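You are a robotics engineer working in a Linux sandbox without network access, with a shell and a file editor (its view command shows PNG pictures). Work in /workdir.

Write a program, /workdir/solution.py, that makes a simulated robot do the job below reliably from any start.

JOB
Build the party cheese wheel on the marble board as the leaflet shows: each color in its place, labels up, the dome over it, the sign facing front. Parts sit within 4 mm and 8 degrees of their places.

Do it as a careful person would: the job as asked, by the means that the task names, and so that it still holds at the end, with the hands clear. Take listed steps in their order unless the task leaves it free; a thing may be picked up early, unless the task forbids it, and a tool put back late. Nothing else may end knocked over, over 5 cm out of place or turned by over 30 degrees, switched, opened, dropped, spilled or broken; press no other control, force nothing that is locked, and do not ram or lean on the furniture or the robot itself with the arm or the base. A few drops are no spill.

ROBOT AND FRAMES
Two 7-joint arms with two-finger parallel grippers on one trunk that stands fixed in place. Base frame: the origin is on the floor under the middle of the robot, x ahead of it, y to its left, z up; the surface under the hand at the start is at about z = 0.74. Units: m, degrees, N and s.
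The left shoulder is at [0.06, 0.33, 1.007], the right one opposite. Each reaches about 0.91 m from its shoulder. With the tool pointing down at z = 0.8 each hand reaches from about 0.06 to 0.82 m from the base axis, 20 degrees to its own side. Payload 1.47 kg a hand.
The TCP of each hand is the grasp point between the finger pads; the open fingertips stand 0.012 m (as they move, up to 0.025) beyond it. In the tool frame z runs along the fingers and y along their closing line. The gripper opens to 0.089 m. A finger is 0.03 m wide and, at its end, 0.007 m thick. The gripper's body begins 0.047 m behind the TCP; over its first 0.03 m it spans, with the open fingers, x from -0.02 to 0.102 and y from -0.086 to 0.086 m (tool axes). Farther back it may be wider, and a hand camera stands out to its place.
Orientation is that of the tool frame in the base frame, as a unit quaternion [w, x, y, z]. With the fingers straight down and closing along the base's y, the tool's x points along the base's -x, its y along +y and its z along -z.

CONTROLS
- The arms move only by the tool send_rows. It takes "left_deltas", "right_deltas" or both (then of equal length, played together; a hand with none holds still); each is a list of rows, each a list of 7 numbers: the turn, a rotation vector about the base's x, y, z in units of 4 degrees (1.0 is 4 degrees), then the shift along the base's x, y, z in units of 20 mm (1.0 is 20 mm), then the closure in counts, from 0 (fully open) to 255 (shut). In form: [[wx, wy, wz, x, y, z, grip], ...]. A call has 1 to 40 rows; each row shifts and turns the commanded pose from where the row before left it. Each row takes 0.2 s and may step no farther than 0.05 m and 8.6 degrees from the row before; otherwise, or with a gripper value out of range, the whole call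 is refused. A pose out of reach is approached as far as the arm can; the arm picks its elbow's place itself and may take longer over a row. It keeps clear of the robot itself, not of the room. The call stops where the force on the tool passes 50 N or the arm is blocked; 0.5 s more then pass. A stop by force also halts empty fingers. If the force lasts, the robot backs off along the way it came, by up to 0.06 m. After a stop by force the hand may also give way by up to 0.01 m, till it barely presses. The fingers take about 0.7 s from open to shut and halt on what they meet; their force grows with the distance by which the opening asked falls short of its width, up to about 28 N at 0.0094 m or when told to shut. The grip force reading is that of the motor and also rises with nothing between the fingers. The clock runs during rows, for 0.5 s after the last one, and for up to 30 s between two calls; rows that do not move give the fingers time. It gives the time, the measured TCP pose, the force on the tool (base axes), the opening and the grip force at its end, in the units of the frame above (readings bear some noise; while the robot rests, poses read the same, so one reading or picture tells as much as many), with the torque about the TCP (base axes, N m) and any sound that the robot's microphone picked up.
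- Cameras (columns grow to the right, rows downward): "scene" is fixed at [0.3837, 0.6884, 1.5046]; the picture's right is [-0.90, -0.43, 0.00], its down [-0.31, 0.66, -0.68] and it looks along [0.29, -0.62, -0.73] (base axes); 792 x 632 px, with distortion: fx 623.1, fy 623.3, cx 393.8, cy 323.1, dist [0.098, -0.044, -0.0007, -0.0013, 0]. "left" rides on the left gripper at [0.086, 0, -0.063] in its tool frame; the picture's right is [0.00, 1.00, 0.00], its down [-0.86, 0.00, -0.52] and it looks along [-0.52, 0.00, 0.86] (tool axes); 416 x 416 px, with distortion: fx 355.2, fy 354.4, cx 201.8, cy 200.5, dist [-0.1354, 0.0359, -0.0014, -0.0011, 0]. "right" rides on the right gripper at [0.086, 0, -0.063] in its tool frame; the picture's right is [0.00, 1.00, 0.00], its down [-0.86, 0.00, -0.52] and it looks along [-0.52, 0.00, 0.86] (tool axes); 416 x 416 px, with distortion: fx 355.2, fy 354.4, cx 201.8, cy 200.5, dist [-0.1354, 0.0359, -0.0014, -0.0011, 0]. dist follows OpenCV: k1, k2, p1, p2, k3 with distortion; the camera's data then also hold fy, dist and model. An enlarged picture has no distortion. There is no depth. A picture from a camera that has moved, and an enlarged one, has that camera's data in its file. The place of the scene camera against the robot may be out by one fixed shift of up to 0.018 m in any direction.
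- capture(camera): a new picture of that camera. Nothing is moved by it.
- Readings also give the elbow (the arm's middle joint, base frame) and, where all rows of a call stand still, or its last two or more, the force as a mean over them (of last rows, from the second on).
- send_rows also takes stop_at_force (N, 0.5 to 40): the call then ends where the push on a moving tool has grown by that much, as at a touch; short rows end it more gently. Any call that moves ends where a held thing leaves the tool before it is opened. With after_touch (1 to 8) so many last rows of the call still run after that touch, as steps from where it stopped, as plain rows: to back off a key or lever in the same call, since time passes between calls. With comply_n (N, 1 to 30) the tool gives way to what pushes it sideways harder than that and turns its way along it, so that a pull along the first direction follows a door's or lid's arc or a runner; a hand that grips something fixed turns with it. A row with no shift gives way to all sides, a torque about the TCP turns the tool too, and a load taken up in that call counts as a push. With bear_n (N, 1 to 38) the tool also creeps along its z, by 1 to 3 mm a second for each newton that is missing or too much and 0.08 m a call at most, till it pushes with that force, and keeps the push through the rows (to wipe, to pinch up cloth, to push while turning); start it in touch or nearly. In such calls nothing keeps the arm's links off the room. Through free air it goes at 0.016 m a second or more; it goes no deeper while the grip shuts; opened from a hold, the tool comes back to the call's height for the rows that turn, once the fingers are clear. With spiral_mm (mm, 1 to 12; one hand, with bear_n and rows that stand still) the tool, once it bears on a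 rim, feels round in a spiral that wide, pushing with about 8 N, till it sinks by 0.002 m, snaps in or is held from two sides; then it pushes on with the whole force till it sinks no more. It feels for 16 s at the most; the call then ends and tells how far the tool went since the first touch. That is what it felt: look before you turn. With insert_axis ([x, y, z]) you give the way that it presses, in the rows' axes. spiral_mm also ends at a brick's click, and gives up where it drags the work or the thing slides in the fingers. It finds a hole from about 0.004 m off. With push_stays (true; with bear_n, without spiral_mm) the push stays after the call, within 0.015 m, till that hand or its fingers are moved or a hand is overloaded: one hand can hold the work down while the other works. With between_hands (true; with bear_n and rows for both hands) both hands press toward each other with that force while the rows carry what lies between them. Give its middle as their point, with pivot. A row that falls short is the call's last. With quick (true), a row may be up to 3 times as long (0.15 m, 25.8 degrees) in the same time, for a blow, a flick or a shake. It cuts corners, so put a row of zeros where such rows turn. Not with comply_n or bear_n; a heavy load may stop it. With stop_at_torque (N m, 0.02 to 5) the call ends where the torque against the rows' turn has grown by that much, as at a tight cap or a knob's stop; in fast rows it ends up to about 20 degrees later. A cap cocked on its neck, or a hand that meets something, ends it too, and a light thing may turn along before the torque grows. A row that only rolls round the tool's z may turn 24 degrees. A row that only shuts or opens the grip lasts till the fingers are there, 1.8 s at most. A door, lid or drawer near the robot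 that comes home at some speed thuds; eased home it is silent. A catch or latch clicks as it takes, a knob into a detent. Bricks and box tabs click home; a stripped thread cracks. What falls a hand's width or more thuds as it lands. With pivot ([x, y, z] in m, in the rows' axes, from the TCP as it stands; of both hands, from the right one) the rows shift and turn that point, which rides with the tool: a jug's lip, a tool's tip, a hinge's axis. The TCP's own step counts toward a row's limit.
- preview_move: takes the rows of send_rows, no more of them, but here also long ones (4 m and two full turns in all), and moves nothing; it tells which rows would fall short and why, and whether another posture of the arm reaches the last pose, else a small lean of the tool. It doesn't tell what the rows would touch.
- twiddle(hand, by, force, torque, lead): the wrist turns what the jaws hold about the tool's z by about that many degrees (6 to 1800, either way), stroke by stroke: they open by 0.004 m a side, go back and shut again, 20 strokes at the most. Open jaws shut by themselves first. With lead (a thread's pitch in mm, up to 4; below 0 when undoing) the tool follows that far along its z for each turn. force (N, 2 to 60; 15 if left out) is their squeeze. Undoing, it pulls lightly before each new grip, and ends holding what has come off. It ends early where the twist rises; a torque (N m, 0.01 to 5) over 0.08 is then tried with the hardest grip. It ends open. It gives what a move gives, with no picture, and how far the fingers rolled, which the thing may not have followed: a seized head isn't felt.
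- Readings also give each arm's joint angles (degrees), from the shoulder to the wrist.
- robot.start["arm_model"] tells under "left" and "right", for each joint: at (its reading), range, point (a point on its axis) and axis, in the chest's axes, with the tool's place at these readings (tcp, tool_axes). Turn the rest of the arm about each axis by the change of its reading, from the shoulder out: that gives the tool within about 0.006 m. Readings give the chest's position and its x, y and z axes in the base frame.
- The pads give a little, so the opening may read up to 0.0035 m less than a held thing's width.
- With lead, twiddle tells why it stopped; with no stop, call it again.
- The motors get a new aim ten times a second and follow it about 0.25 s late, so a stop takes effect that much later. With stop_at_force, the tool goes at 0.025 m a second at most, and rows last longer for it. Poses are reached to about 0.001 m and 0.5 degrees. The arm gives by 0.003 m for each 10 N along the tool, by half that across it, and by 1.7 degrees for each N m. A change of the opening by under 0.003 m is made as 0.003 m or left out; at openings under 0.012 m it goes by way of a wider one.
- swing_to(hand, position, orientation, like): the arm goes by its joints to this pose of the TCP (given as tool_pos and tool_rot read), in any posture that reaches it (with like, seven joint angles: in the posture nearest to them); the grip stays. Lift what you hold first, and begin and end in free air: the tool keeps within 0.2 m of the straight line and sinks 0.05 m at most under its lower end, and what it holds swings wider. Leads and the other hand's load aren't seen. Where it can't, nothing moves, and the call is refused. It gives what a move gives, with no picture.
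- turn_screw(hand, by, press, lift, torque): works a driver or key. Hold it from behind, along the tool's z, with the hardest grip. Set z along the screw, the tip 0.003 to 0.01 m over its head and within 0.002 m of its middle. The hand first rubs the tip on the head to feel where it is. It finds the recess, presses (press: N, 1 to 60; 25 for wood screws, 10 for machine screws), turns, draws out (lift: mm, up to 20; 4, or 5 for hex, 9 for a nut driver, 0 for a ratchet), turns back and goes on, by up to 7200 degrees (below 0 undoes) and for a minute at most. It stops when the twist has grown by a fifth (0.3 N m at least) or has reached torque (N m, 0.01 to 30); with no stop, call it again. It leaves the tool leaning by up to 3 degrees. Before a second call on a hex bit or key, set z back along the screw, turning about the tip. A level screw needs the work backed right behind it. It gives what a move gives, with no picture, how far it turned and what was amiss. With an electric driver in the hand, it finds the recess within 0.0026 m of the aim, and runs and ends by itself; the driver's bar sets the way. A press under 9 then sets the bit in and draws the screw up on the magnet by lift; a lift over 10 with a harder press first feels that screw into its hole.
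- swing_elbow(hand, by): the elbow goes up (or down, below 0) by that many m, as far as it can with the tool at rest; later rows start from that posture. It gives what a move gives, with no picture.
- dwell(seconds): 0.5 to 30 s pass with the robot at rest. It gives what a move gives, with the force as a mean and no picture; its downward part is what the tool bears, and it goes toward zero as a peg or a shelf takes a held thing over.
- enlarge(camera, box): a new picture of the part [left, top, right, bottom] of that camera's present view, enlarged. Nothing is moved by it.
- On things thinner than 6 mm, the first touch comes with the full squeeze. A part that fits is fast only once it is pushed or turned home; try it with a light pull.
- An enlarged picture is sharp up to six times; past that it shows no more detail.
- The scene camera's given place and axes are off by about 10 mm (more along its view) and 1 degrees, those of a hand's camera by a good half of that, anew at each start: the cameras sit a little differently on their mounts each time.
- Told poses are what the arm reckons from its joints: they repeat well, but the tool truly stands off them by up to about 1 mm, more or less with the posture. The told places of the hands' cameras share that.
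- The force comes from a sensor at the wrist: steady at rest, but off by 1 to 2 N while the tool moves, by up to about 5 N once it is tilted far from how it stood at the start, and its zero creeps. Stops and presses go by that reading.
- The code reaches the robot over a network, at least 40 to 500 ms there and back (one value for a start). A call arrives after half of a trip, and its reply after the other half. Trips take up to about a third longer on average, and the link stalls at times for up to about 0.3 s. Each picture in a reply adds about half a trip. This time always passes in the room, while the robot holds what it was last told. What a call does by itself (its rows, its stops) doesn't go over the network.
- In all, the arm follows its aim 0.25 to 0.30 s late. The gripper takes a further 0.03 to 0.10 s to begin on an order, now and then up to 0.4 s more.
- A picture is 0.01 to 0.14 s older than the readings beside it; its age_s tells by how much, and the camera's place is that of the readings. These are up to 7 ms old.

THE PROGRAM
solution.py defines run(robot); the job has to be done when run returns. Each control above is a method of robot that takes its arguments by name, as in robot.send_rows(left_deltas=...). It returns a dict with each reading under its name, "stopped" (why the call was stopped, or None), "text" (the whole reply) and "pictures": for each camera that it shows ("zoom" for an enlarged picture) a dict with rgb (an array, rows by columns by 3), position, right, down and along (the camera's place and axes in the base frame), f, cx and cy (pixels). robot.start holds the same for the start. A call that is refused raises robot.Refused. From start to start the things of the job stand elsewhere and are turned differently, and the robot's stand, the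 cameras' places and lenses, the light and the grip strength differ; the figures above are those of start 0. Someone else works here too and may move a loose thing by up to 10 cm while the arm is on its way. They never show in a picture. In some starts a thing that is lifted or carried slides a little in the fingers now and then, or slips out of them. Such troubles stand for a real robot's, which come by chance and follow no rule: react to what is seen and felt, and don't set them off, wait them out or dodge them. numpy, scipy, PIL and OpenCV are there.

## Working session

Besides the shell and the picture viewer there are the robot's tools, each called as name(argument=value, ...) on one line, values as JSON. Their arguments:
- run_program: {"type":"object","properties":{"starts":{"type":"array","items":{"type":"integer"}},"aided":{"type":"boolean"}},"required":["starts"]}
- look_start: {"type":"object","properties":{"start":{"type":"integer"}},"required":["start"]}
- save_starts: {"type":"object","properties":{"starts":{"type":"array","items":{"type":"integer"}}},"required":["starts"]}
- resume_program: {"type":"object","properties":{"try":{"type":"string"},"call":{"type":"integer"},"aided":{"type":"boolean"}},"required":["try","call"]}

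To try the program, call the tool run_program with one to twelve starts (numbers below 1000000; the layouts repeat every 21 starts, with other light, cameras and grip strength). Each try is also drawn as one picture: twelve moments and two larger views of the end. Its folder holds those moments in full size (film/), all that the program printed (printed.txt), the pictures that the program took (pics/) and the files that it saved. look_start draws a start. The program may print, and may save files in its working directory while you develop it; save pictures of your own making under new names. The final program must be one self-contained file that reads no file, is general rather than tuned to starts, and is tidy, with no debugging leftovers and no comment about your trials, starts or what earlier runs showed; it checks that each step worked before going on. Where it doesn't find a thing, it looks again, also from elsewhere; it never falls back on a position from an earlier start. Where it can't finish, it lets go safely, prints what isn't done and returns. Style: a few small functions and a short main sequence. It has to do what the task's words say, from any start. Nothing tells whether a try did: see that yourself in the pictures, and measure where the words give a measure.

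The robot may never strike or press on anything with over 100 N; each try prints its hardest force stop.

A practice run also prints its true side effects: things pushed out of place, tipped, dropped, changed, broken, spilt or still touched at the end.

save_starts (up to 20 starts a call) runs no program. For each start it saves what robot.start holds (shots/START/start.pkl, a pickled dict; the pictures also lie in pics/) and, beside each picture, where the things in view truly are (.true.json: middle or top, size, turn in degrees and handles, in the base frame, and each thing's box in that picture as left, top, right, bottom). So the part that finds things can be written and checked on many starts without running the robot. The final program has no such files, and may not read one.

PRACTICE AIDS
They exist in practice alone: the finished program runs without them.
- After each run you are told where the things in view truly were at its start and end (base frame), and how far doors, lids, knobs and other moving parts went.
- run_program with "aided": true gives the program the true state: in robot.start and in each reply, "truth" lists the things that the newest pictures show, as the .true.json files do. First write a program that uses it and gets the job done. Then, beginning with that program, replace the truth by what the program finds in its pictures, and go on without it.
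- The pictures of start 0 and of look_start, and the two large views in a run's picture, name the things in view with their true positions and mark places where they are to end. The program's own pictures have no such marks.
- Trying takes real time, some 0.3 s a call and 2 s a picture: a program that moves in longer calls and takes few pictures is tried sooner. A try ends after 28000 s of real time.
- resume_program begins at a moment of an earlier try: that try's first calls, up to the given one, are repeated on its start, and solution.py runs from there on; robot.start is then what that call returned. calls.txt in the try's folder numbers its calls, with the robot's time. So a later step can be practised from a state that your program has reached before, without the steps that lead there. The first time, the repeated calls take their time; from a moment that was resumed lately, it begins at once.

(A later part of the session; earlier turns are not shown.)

```bash
cd /workdir && ls -la . src dev runs && cat src/1_geometry.py
```

```text
.:
total 40
drwxr-xr-x  8 agent agent 4096 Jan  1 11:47 .
drwxr-xr-x 22 root  root  4096 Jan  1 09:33 ..
drwxr-xr-x  2 agent agent 4096 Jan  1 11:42 dev
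drwxr-xr-x  2 agent agent 4096 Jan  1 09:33 pics
drwxr-xr-x  8 agent agent 4096 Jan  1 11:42 runs
drwxr-xr-x 23 agent agent 4096 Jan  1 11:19 shots
-rw-r--r--  1 agent agent 6833 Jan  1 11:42 solution.py
drwxr-xr-x  2 agent agent 4096 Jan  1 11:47 src
drwxr-xr-x  3 agent agent 4096 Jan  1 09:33 start0

dev:
total 6864
drwxr-xr-x 2 agent agent    4096 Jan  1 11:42 .
drwxr-xr-x 8 agent agent    4096 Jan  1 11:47 ..
-rw-r--r-- 1 agent agent    2277 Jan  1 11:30 base.py
-rw-r--r-- 1 agent agent    1449 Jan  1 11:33 cal1.py
-rw-r--r-- 1 agent agent    1974 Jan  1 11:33 cal2.py
-rw-r--r-- 1 agent agent     192 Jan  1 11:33 cal3.npy
-rw-r--r-- 1 agent agent     184 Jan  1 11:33 cal3b.npy
-rw-r--r-- 1 agent agent    4856 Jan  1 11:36 dims.py
-rw-r--r-- 1 agent agent     551 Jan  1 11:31 e1.py
-rw-r--r-- 1 agent agent    1810 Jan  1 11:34 e2.py
-rw-r--r-- 1 agent agent    3537 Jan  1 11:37 e3.py
-rw-r--r-- 1 agent agent    4556 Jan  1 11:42 e4.py
-rw-r--r-- 1 agent agent    2128 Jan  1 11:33 geo.py
-rw-r--r-- 1 agent agent 2133336 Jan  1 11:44 m1.png
-rw-r--r-- 1 agent agent 1935416 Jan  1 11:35 m2.png
-rw-r--r-- 1 agent agent 2875810 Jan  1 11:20 m3.png
-rw-r--r-- 1 agent agent     770 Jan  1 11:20 mont.py
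-rw-r--r-- 1 agent agent    1003 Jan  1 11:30 ortho0.py
-rw-r--r-- 1 agent agent     421 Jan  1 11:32 v1.py
-rw-r--r-- 1 agent agent     411 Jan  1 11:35 v2.py

runs:
total 32
drwxr-xr-x 8 agent agent 4096 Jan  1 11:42 .
drwxr-xr-x 8 agent agent 4096 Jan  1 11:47 ..
drwxr-xr-x 4 agent agent 4096 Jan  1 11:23 003_start3
drwxr-xr-x 4 agent agent 4096 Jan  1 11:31 004_start3
drwxr-xr-x 4 agent agent 4096 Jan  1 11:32 005_start3
drwxr-xr-x 4 agent agent 4096 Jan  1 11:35 006_start3
drwxr-xr-x 4 agent agent 4096 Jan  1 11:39 007_start3
drwxr-xr-x 4 agent agent 4096 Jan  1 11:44 008_start3

src:
total 40
drwxr-xr-x 2 agent agent  4096 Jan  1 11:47 .
drwxr-xr-x 8 agent agent  4096 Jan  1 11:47 ..
-rw-r--r-- 1 agent agent  7243 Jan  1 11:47 1_geometry.py
-rw-r--r-- 1 agent agent 10469 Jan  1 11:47 2_vision.py
-rw-r--r-- 1 agent agent  8851 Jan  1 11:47 3_arm.py
"""Build the party cheese wheel on the marble board, in the order of the leaflet.

Every thing is known by its shape. The hand cameras are calibrated on the board, the shapes are
found in their pictures, and each part is looked at again before it is gripped, while it is held
and after it is let go. Poses are 4 x 4 matrices in the base frame; units are m and degrees.
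"""
import itertools
from dataclasses import dataclass, field

import cv2
import numpy as np
from numpy.linalg import inv, norm
from scipy.optimize import least_squares, linear_sum_assignment
from scipy.spatial import ConvexHull
from scipy.spatial.transform import Rotation

TABLE = 0.74
UP = np.array([0.0, 0.0, 1.0])


class Trouble(Exception):
    """A step did not work out, and has to be looked at anew."""


# ---------------------------------------------------------------- poses

def frame(shift=(0, 0, 0), turn=(0, 0, 0)):
    pose = np.eye(4)
    pose[:3, :3] = Rotation.from_rotvec(np.asarray(turn, float), degrees=True).as_matrix()
    pose[:3, 3] = shift
    return pose


def level(x=0.0, y=0.0, z=0.0, yaw=0.0):
    c, s = np.cos(np.radians(yaw)), np.sin(np.radians(yaw))
    return np.array([[c, -s, 0, x], [s, c, 0, y], [0, 0, 1, z], [0, 0, 0, 1.0]])


def moved(pose, shift):
    return level(*shift) @ pose


def apply(pose, points):
    return points @ pose[:3, :3].T + pose[:3, 3]


def turn_between(a, b):
    """The rotation vector, in base axes, that turns pose a into pose b."""
    return Rotation.from_matrix(b[:3, :3] @ a[:3, :3].T).as_rotvec(degrees=True)


def gap(a, b):
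    return norm(b[:3, 3] - a[:3, 3]), norm(turn_between(a, b))


def heading(pose):
    return np.degrees(np.arctan2(-pose[0, 1], pose[1, 1]))


def wrap(angle):
    return (angle + 180) % 360 - 180


def unit(vectors):
    return vectors / np.maximum(norm(vectors, axis=-1, keepdims=True), 1e-12)


# ---------------------------------------------------------------- shapes

def box(xs, ys, zs):
    return np.array(list(itertools.product(xs, ys, zs)), float)


def flat(outline, z):
    return np.column_stack([outline, np.full(len(outline), z)])


def rectangle(x, y, length, width, z):
    return flat([x, y] + np.array([[-1, -1], [1, -1], [1, 1], [-1, 1], [-1, -1]]) * [length / 2, width / 2], z)


def arc(radius, z, half=180.0, steps=32):
    angles = np.radians(np.linspace(-half, half, steps + 1))
    return flat(radius * np.column_stack([np.cos(angles), np.sin(angles)]), z)


def lathe(*profile):
    return np.vstack([arc(radius, z)[1:] for radius, z in profile])


def hull_edges(corners):
    """The edges of a convex solid: both ends, and the normals of the two faces that meet there."""
    hull = ConvexHull(corners)
    normals = hull.equations[:, :3]
    for i, others in enumerate(hull.neighbors):
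        for k, j in enumerate(others):
            if j > i and normals[i] @ normals[j] < 0.9995:
                yield *corners[np.delete(hull.simplices[i], k)], normals[i], normals[j]


def hull_planes(corners):
    return np.unique(ConvexHull(corners).equations.round(6), axis=0)


def sample_edges(edges, pitch):
    """Points along the edges, and the index of the edge that each lies on."""
    counts = [max(1, round(norm(edge[1] - edge[0]) / pitch)) for edge in edges]
    points = [a + np.outer((np.arange(n) + 0.5) / n, b - a) for (a, b, *_), n in zip(edges, counts)]
    return np.vstack(points), np.repeat(np.arange(len(edges)), counts)


class Shape:
    """Convex solids with lines marked on their tops; 'unseen' solids count for collisions only."""

    def __init__(self, solids, marks=(), unseen=(), pitch=0.003):
        edges = [edge for solid in solids for edge in hull_edges(solid)]
        lines = [(a, b, UP, UP) for mark in marks for a, b in zip(mark, mark[1:])]
        self.points, index = sample_edges(edges + lines, pitch)
        table = np.array(edges + lines)[index]
        self.tangents = unit(table[:, 1] - table[:, 0])
        self.normals = table[:, 2:]
        self.sharp = (index >= len(edges)) | ((table[:, 2] * table[:, 3]).sum(1) < 0.87)
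        self.opaque = [hull_planes(solid) for solid in solids]
        self.bulk = self.opaque + [hull_planes(solid) for solid in unseen]
        self.corners = np.vstack([*solids, *unseen])
        skin = np.vstack([self.corners, sample_edges(edges, 0.008)[0]])
        self.skin = skin[np.unique((skin / 0.004).round(), axis=0, return_index=True)[1]]
        seen = np.vstack(solids)
        self.middle = (seen.min(0) + seen.max(0)) / 2
        self.girth = np.sort(np.ptp(seen, axis=0))[0]
        self.radius = norm(seen - self.middle, axis=1).max()
        self.span = norm(self.corners - self.middle, axis=1).max()

    def distance(self, pose, points):
        """How far the points are from the shape, at the least; below zero inside it."""
        local = apply(inv(pose), points)
        far = norm(local - self.middle, axis=1) - self.span
        near = far < 0.05
        if near.any():
            far[near] = np.min([(local[near] @ p[:, :3].T + p[:, 3]).max(1) for p in self.bulk], axis=0)
        return far


def wedge_ring(z, inset=0.0):
    rind = arc(0.080 - inset, z, np.degrees(np.arcsin((0.0287 - 1.3 * inset) / (0.080 - inset))), 6)
    return np.vstack([rind, box([0.028 + inset], np.array([-1, 1]) * (0.0095 - 0.67 * inset), [z])]) - [0.054, 0, 0]


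def board_shape():
    """The board's origin lies under the middle of the wheel, with x toward the socket."""
    rounded = np.vstack([apply(level(0.0192 + 0.11 * x, 0.085 * y, 0, np.degrees(np.arctan2(y, x))), arc(0.02, z, 45, 4))
                         for x, y, z in box([-1, 1], [-1, 1], [0, 0.02])])
    spokes = [apply(level(yaw=22.5 + 45 * k), box([0.031, 0.078], [y], [0.029])) for k in range(8) for y in (-0.001, 0.001)]
    rings = [arc(0.0858, 0.032, steps=64), arc(0.0823, 0.032, steps=64), arc(0.0271, 0.028), arc(0.0244, 0.028)]
    return Shape([rounded, box([0.1075, 0.1395], [-0.018, 0.018], [0.02, 0.046])],
                 [rectangle(0.1235, 0, 0.0125, 0.0165, 0.046), rectangle(-0.1003, 0, 0.016, 0.1008, 0.0203), *spokes, *rings],
                 [lathe((0.086, 0.02), (0.086, 0.032))], pitch=0.005)


BOARD = board_shape()
LEAFLET = Shape([np.vstack([box([x], [-0.21, 0.21], [z]) for x, z in ((0, 0), (0.153, 0.265), (0.155, 0.264), (0.003, 0))])],
                unseen=[box([0.1, 0.195], [-0.21, 0.21], [0, 0.1])], pitch=0.01)
WEDGE = Shape([np.vstack([wedge_ring(0), wedge_ring(0.0397), wedge_ring(0.042, 0.0016)])],
              [rectangle(0.0118, 0, 0.0112, 0.0303, 0.0422)])
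JAR = Shape([lathe((0.022, 0), (0.022, 0.0625), (0.021, 0.0635))])
DOME = Shape([lathe((0.013, 0.091), (0.015, 0.093), (0.015, 0.106), (0.014, 0.108), (0.012, 0.109))],
             unseen=[lathe((0.0895, 0), (0.0895, 0.081))])
POST = Shape([box([-0.006, 0.006], [-0.008, 0.008], [0, 0.1]), box([-0.006, 0.006], [-0.016, 0.016], [0.1, 0.1155])],
             [box([x], [-0.016, 0.016], [0.1157]) for x in (-0.0031, 0.0031)])
SIGN = Shape([box([-0.0015, 0.0015], [-0.035, 0.035], [0, 0.058])])
BLOCK = Shape([box([-0.028, 0.028], [-0.07, 0.07], [0, 0.022])], [rectangle(0, 0.046, 0.014, 0.018, 0.0222)], pitch=0.005)
SIGN_IN_BLOCK = level(0.0006, -0.024, 0.010)
SIGN_IN_POST = level(z=0.104)
```

```bash
cd /workdir && cat src/2_vision.py
```

```text
# ---------------------------------------------------------------- pictures

# How far a fit may shift (m) and turn (degrees) a shape along and about x, y and z.
ON_TABLE = (0.02, 0.02, 0.0007, 0.1, 0.1, 20)
ANY_WAY = (0.01, 0.01, 0.01, 5, 5, 10)
NEARLY = (0.002, 0.002, 0.001, 0.3, 0.3, 0.5)
IN_HAND = (0.005, 0.0008, 0.005, 1, 8, 1.5)


def hidden(points, eye, solids, swell):
    """Which points the solids, grown by swell, hide from the eye."""
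    result = np.zeros(len(points), bool)
    for planes in solids:
        height = points @ planes[:, :3].T + planes[:, 3] - swell
        slope = (eye - points) @ planes[:, :3].T
        crossing = -height / np.where(np.abs(slope) < 1e-12, 1e-12, slope)
        result |= np.where(slope < 0, crossing, 0).max(1).clip(0) < np.where(slope >= 0, crossing, 1).min(1).clip(max=1)
    return result


class View:
    """An undistorted picture, the true place of its camera, and what is known to block its sight."""

    def __init__(self, picture, mount, screens):
        axes = np.column_stack([picture["right"], picture["down"], picture["along"]])
        self.told = frame(picture["position"], Rotation.from_matrix(axes).as_rotvec(degrees=True))
        self.pose = self.told @ mount
        self.eye = self.pose[:3, 3]
        self.f, self.centre = picture["f"], np.array([picture["cx"], picture["cy"]])
        self.rgb = cv2.GaussianBlur(picture["rgb"].astype(np.float32), (0, 0), 0.8)
        self.size = np.array(self.rgb.shape[1::-1])
        self.screens = list(screens)
        self.tone = np.sqrt(self.rgb / max(self.rgb.mean(), 40.0) + 0.03)
        self.edges = self._edge_map()
        self.solid = self._not_table()

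    def _edge_map(self):
        """Edge strength from 0 to 1, with twice the edge's direction as its phase."""
        tone = cv2.GaussianBlur(self.tone, (0, 0), 0.7)
        slope = (cv2.Sobel(tone, cv2.CV_32F, 1, 0) + 1j * cv2.Sobel(tone, cv2.CV_32F, 0, 1)) / 8
        doubled = (slope ** 2).sum(2)
        return doubled / (np.abs(doubled) + 0.012 ** 2)

    def _not_table(self):
        """From 0 on the blue table top to 1 on everything else."""
        red, green, blue = np.moveaxis(self.rgb + 4, 2, 0)
        blueness = np.minimum((green - red) / (green + red), (blue - green) / (blue + green))
        table = (blueness > 0.05) & (green > 35)
        if table.mean() < 0.02:
            return np.ones_like(green)
        pale = (0.7 - blueness / np.median(blueness[table])) / 0.3
        dark = (0.65 - green / np.median(green[table])) / 0.15
        return np.maximum(pale, dark).clip(0, 1)

    def project(self, points):
        local = (points - self.eye) @ self.pose[:3, :3]
        return self.f * local[..., :2] / np.maximum(local[..., 2:], 1e-3) + self.centre

    def ground(self, pixels, z):
        rays = flat((pixels - self.centre) / self.f, 1) @ self.pose[:3, :3].T
        return self.eye + rays * (z - self.eye[2]) / np.minimum(rays[:, 2:], -0.05)

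    def metres_per_pixel(self, points):
        return np.maximum((points - self.eye) @ self.pose[:3, 2], 0.01) / self.f

    def sees(self, points):
        pixels = self.project(points)
        seen = ((pixels > 2) & (pixels < self.size - 3)).all(1)
        for shape, pose in self.screens:
            eye, local = apply(inv(pose), self.eye), apply(inv(pose), points)
            near = seen & (norm(np.cross(unit(local - eye), shape.middle - eye), axis=1) < shape.radius + 0.002)
            if near.any():
                seen[near] = ~hidden(local[near], eye, shape.opaque, 0.0008)
        return seen

    def at(self, image, pixels):
        x, y = np.moveaxis(np.clip(pixels + 0.5, 0, self.size - 1).astype(int), -1, 0)
        return image[y, x]

    def outline(self, shape, pose):
        """The shape's edge points in sight: places, pixels, outward normals, which of them lie on
        its silhouette, and what share they are of those that face the camera."""
        eye = apply(inv(pose), self.eye)
        facing = np.einsum("nkj,nj->nk", shape.normals, eye - shape.points) > 0
        rim = facing[:, 0] != facing[:, 1]
        index = np.flatnonzero(rim | (facing[:, 0] & shape.sharp))
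        index = index[~hidden(shape.points[index], eye, shape.opaque, -1e-4)]
        seen = self.sees(apply(pose, shape.points[index]))
        index = index[seen]
        points = apply(pose, shape.points[index])
        pixels = self.project(points)
        along = unit(self.project(points + 1e-4 * shape.tangents[index] @ pose[:3, :3].T) - pixels)
        outward = self.project(points + 1e-4 * shape.normals[index].sum(1) @ pose[:3, :3].T) - pixels
        normals = along[:, ::-1] * [1, -1]
        normals[(normals * outward).sum(1) < 0] *= -1
        return points, pixels, normals, rim[index], seen.sum() / max(len(seen), 1)

    def seek_edges(self, pixels, normals, window):
        """For each pixel, how far along its normal the likeliest edge lies, and how clear it is."""
        steps = np.arange(-np.ceil(window) - 1, np.ceil(window) + 1.1, 0.5)
        profile = 0
        for side in (-1.2, 0, 1.2):
            line = (pixels + side * normals[:, ::-1] * [1, -1])[:, None] + steps[:, None] * normals[:, None]
            profile += cv2.remap(self.tone, line.astype(np.float32), None, cv2.INTER_LINEAR, borderMode=cv2.BORDER_REPLICATE) / 3
        slope = norm(profile[:, 2:] - profile[:, :-2], axis=2)
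        before, here, after, steps = slope[:, :-2], slope[:, 1:-1], slope[:, 2:], steps[2:-2]
        merit = ((here >= before) & (here > after)) * np.sqrt(here) * np.exp(-(steps / window) ** 2)
        best = np.arange(len(pixels)), merit.argmax(1)
        fine = (before - after)[best] / np.minimum((before - 2 * here + after)[best], -1e-9) / 4
        return steps[best[1]] + fine.clip(-0.5, 0.5), (merit[best] > 0) * (here[best] / 0.02).clip(0, 1) ** 2


def rate(view, shape, pose, on_table=False, shifts=np.zeros((1, 2))):
    """How well the picture shows the shape there, up to 1, for each shift in pixels."""
    points, pixels, normals, rim, share = view.outline(shape, pose)
    if len(points) < 12 or share < (0.7 if on_table else 0.25):
        return np.zeros(len(shifts))
    places = pixels + shifts[:, None]
    score = (view.at(view.edges, places) * (normals @ [1, -1j]) ** 2).real.mean(1)
    if on_table:
        step = normals[rim] * np.maximum(0.0014 / view.metres_per_pixel(points[rim]), 1.5)[:, None]
        contrast = view.at(view.solid, places[:, rim] - step) - view.at(view.solid, places[:, rim] + 2 * step)
        score = (score + contrast.mean(1)) / 2
    return score


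def fit(views, shape, pose, slack, window=0.005, axes=np.eye(4)):
    """Move the shape, as far as the slack about the given axes allows, till its edges lie on those seen."""
    pivot = moved(axes, apply(pose, shape.middle) - axes[:3, 3])
    scale = np.r_[slack[:3], np.radians(slack[3:])]
    total = np.zeros(6)
    for reach in np.geomspace(window, 0.0008, 6):
        rows = []
        for view in views:
            points, pixels, normals, _, _ = view.outline(shape, pose)
            if len(points) < 12:
                continue
            size = view.metres_per_pixel(points)
            offsets, clear = view.seek_edges(pixels, normals, max(2.0, reach / size.mean()))
            ray = -(normals * (pixels - view.centre)).sum(1) / view.f
            push = np.column_stack([normals, ray]) @ view.pose[:3, :3].T @ pivot[:3, :3]
            noise = np.maximum(max(reach / 4, 0.0002), 0.4 * size)
            rows.append(np.column_stack([push / noise[:, None], np.cross(apply(inv(pivot), points), push) / noise[:, None],
                                         offsets * size / noise, clear * min(1, 40 / len(points))]))
        if not rows:
            break
        jacobian, errors, trust = np.split(np.vstack(rows), [6, 7], axis=1)
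        jacobian, step = jacobian * scale, np.zeros(6)
        for _ in range(6):
            weights = trust[:, 0] / (1 + (errors[:, 0] - jacobian @ step) ** 2 / 2)
            step = np.linalg.solve(jacobian.T * weights @ jacobian + np.eye(6), jacobian.T @ (weights * errors[:, 0]) - total)
        total += step
        pose = pivot @ frame(step[:3] * scale[:3], step[3:] * slack[3:]) @ inv(pivot) @ pose
    return pose


def search(view, shape, poses, reach, slack=ON_TABLE, on_table=True):
    """The best fit, and its score, of the shape at any of the poses, shifted level by up to reach."""
    middle = apply(poses[0], shape.middle)
    grid = flat(box(*[np.linspace(-reach, reach, 19)] * 2, [0])[:, :2], 0)
    shifts = view.project(middle + grid) - view.project(middle)
    scores = np.array([rate(view, shape, pose, on_table, shifts) for pose in poses])
    fits = [fit([view], shape, moved(poses[k], grid[scores[k].argmax()]), slack, max(0.004, reach / 5))
            for k in np.argsort(-scores.max(1))[:3]]
    return max(((rate(view, shape, pose, on_table)[0], pose) for pose in fits), key=lambda found: found[0])


def spun(shape, rest, point, count):
    """The shape in a resting pose, with its middle over the point, turned every way."""
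    middle = apply(rest, shape.middle)
    return [level(*point[:2], 0, yaw) @ moved(rest, [-middle[0], -middle[1], 0]) for yaw in np.arange(count) * 360 / count]


def blobs(view):
    """The pixels in the middle of whatever stands on the table, thickest first, with their thickness."""
    count, labels, stats, _ = cv2.connectedComponentsWithStats((view.solid < 0.5).astype(np.uint8))
    large = [k for k in range(1, count) if stats[k, cv2.CC_STAT_AREA] > 0.02 * labels.size]
    if not large:
        return
    top = np.zeros(labels.shape, np.uint8)
    cv2.fillConvexPoly(top, cv2.convexHull(cv2.findNonZero(np.isin(labels, large).astype(np.uint8))), 1)
    depth = cv2.distanceTransform(np.pad(top & (view.solid >= 0.5), 1), cv2.DIST_L2, 5)[1:-1, 1:-1]
    ridge = np.where(depth >= cv2.dilate(depth, np.ones((3, 3))) - 0.5, depth, 0)
    while ridge.max() > 1.5:
        pixel = np.array(np.unravel_index(ridge.argmax(), ridge.shape)[::-1])
        size = view.metres_per_pixel(view.ground(pixel[None], TABLE + 0.03))[0]
        yield pixel, 2 * ridge.max() * size
        cv2.circle(ridge, pixel.tolist(), int(max(0.018 / size, 0.8 * ridge.max())), 0, -1)


def colours(view, pose, points):
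    """The colours at those of a thing's points that are in sight."""
    points = apply(pose, points)
    return view.at(view.rgb, view.project(points[view.sees(points)]))
```

```bash
cd /workdir && cat src/3_arm.py
```

```text
# ---------------------------------------------------------------- arms

DOWN = frame(turn=(0, 180, 0))
CAMERA = frame((0.086, 0, -0.063), (0, -31.2, 0)) @ level(yaw=90)
SHOULDER = {"left": np.array([0.06, 0.33, 1.007]), "right": np.array([0.06, -0.33, 1.007])}
UPPER_ARM, FOREARM, WRIST_OFFSET, TOOL_LENGTH = 0.2977, 0.3512, 0.076, 0.247
REACH = 0.638
OPEN = 0.089


def fingertip(opening):
    """How far the fingertips stand beyond the TCP."""
    return np.interp(opening, [0, 0.03, 0.051, 0.061, OPEN], [0.0246, 0.025, 0.0228, 0.0207, 0.012])


class Gripper:
    """The hand at one opening: the shape that its camera sees, and points with the room they need."""
    made = {}

    def __init__(self, opening):
        half, tip = opening / 2, fingertip(opening)
        pad = np.vstack([box([-0.015, 0.015], [half, half + 0.007], [tip - 0.04, tip - 0.003]),
                         box([-0.012, 0.012], [half, half + 0.007], [tip])])
        back = box([-0.011, 0.011], [half + 0.002, half + 0.0135], [tip - 0.048, tip - 0.01])
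        link = np.vstack([box([-0.016, 0.016], [half, half + 0.02], [tip - 0.04]), box([-0.016, 0.016], [0.01], [-0.06]),
                          box([-0.012, 0.012], [0.052 + 0.77 * half], [-0.053 - 0.35 * half])])
        fingers = [solid * [1, side, 1] for solid in (pad, back, link) for side in (1, -1)]
        body = [box([-0.024, 0.024], [-0.052, 0.052], [-0.15, -0.05]), box([0.066, 0.106], [-0.016, 0.016], [-0.11, -0.062]),
                box([-0.056, -0.024], [-0.02, 0.02], [-0.128, -0.088]), box([-0.04, 0.04], [-0.04, 0.04], [-0.29, -0.15])]
        self.shape = Shape(fingers, pitch=0.02)
        parts = [(fingers[:4], 0.004, 0.0), (fingers[4:], 0.012, 0.003), (body, 0.012, 0.01)]
        points = [sample_edges([e for solid in solids for e in hull_edges(solid)], pitch)[0] for solids, pitch, _ in parts]
        self.points = np.vstack(points)
        self.room = np.repeat([room for _, _, room in parts], [len(p) for p in points])

    @classmethod
    def at(cls, opening):
        key = int(round(1000 * min(max(opening, 0), OPEN)))
        if key not in cls.made:
            cls.made[key] = cls(key / 1000)
        return cls.made[key]


def wrist(hand, poses):
    """Where tool poses put the wrist, from the shoulder, and how far they twist the last joint."""
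    x, z = poses[..., :3, 0], poses[..., :3, 2]
    flange = poses[..., :3, 3] - TOOL_LENGTH * z - SHOULDER[hand]
    out = unit(flange - (flange * z).sum(-1, keepdims=True) * z)
    return flange - WRIST_OFFSET * out, np.degrees(np.arctan2((np.cross(out, x) * z).sum(-1), (out * x).sum(-1)))


def strain(hand, poses):
    """How awkward tool poses are for an arm; infinite where it should not go."""
    place, twist = wrist(hand, poses)
    stretch, across = norm(place, axis=-1), norm(place[..., :2], axis=-1)
    able = (stretch < REACH) & (across > 0.15) & (place[..., 0] > 0.03) & (np.abs(twist) < 160) & (poses[..., 2, 2] < -0.4)
    cost = ((stretch - 0.57).clip(0) / 0.05) ** 2 + ((np.abs(twist) - 120).clip(0) / 30) ** 2 + ((0.25 - across).clip(0) / 0.08) ** 2
    return np.where(able, cost, np.inf)


def elbow_up(hand, pose):
    """Joint angles near those that reach the pose with the elbow on top."""
    place, twist = wrist(hand, pose)
    stretch, across = min(norm(place), UPPER_ARM + FOREARM - 1e-4), norm(place[:2])
    upper, lower = (np.degrees(np.arccos((a * a + stretch ** 2 - b * b) / (2 * a * stretch)))
                    for a, b in ((UPPER_ARM, FOREARM), (FOREARM, UPPER_ARM)))
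    shoulder, elbow = np.degrees(np.arctan2(across, place[2])) - upper - 10.2, upper + lower + 22.9
    pitch = np.degrees(np.arctan2(pose[:2, 2] @ place[:2] / across, pose[2, 2])) % 360
    side = 1 if hand == "right" else -1
    return [side * np.degrees(np.arctan2(place[1], place[0])), shoulder, 0, elbow, 0, pitch - shoulder - elbow, side * twist]


def drawn_in(hand, pose):
    """The pose, shifted level by as little as brings it comfortably into reach."""
    for _ in range(40):
        place, _ = wrist(hand, pose)
        sign = int(norm(place[:2]) < 0.14) - int(norm(place) > REACH)
        if not sign:
            break
        pose = moved(pose, 0.005 * sign * unit(place * [1, 1, 0]))
    return pose


def line(hand, start, end):
    """Poses on the way from start to end, turning the way round that the wrist allows."""
    yaw = wrap(heading(end) - heading(start))
    tilt = turn_between(start, level(yaw=-yaw) @ end)
    ways = []
    for spin in (yaw, yaw - np.copysign(360, yaw)):
        count = int(max(gap(start, end)[0] / 0.015, np.hypot(spin, norm(tilt)) / 7)) + 1
        way = [level(*(start[:3, 3] + t * (end - start)[:3, 3]), spin * t) @ frame(turn=tilt * t) @ moved(start, -start[:3, 3])
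               for t in np.linspace(0, 1, count + 1)]
        if np.abs(np.diff(wrist(hand, np.array(way))[1])).max() < 180:
            return way[1:]
        ways.append(way[1:])
    return ways[0]


class Arm:
    """One arm, its gripper and its camera."""

    def __init__(self, robot, hand):
        self.robot, self.hand, self.state = robot, hand, robot.start
        self.closure = 0.0
        self.mount = np.eye(4)
        self.home = level(0.42, 1.4 * SHOULDER[hand][1], 1.06, 180) @ DOWN

    @property
    def pose(self):
        w, x, y, z = self.state[self.hand + "_tool_rot"]
        return frame(self.state[self.hand + "_tool_pos"], Rotation.from_quat([x, y, z, w]).as_rotvec(degrees=True))

    @property
    def opening(self):
        return self.state[self.hand + "_width"]

    def send(self, steps, **options):
        """Play steps of (turn, shift); tell whether they ran to their end."""
        rows = [[*map(float, np.r_[turn] / 4), *map(float, np.r_[shift] / 0.02), self.closure] for turn, shift in steps]
        self.state = self.robot.send_rows(**{self.hand + "_deltas": rows}, **options)
        return not self.state["stopped"]

    def rest(self, rows=2, **options):
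        return self.send([(np.zeros(3), np.zeros(3))] * rows, **options)

    def set_opening(self, opening):
        self.closure = float(np.clip(255 * (1 - opening / OPEN), 0, 255))
        self.rest(1)

    def shift_to(self, pose, step=0.012, **options):
        """A short, straight move; tell whether it ran to its end."""
        start = self.pose
        distance, angle = gap(start, pose)
        count = min(int(max(distance / step, angle / 6)) + 1, 38)
        piece = turn_between(start, pose) / count, (pose - start)[:3, 3] / count
        return self.send([piece] * count + [(np.zeros(3), np.zeros(3))] * 2, **options)

    def swing(self, pose):
        x, y, z, w = Rotation.from_matrix(pose[:3, :3]).as_quat().tolist()
        self.state = self.robot.swing_to(hand=self.hand, position=pose[:3, 3].tolist(), orientation=[w, x, y, z],
                                         like=[float(angle) for angle in elbow_up(self.hand, pose)])
        return not self.state["stopped"]

    def follow(self, legs):
        """Go along lists of poses, in swings so short that they keep to them."""
        for leg in legs:
            for piece in np.array_split(np.array(leg), -(-len(leg) // 8)):
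                try:
                    arrived = self.swing(piece[-1])
                except self.robot.Refused:
                    arrived = self.shift_to(piece[-1], 0.03)
                if not arrived:
                    raise Trouble("the arm was stopped on its way")
        self.rest()

    def picture(self, target=None, radius=0.0):
        """What the camera sees, enlarged to the given radius round a target if there is one."""
        left = top = 0.0
        side = 416.0
        if target is not None:
            local = apply(inv(self.pose @ CAMERA @ self.mount), target)
            lens = self.robot.start["pictures"][self.hand]
            ray, depth = local[:2] / max(local[2], 0.03), max(local[2], 0.03)
            middle = lens["f"] * ray / (1 - lens["dist"][0] * ray @ ray) + [lens["cx"], lens["cy"]]
            side = np.clip(2 * lens["f"] * radius / depth, 70, 416)
            left, top = np.clip(middle - side / 2, 0, 416 - side)
        reply = self.robot.enlarge(camera=self.hand, box=[int(v) for v in (left, top, left + side, top + side)])
        return View(reply["pictures"]["zoom"], self.mount, [(Gripper.at(self.opening).shape, self.pose)])


def viewpoints(hand, target, distance, roll=0.0, bearing=0.0, slants=range(0, 60, 8)):
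    """Tool poses whose camera faces the target from ever more aslant, as far as they are in reach."""
    x, y = (target - SHOULDER[hand])[:2]
    for slant in slants:
        aim = level(*target, np.degrees(np.arctan2(y, x)) + bearing) @ frame(turn=(0, -slant, 0)) @ level(yaw=180 + roll)
        pose = aim @ DOWN @ level(z=-distance, yaw=90) @ inv(CAMERA)
        if strain(hand, pose) < 1.5:
            yield pose
```

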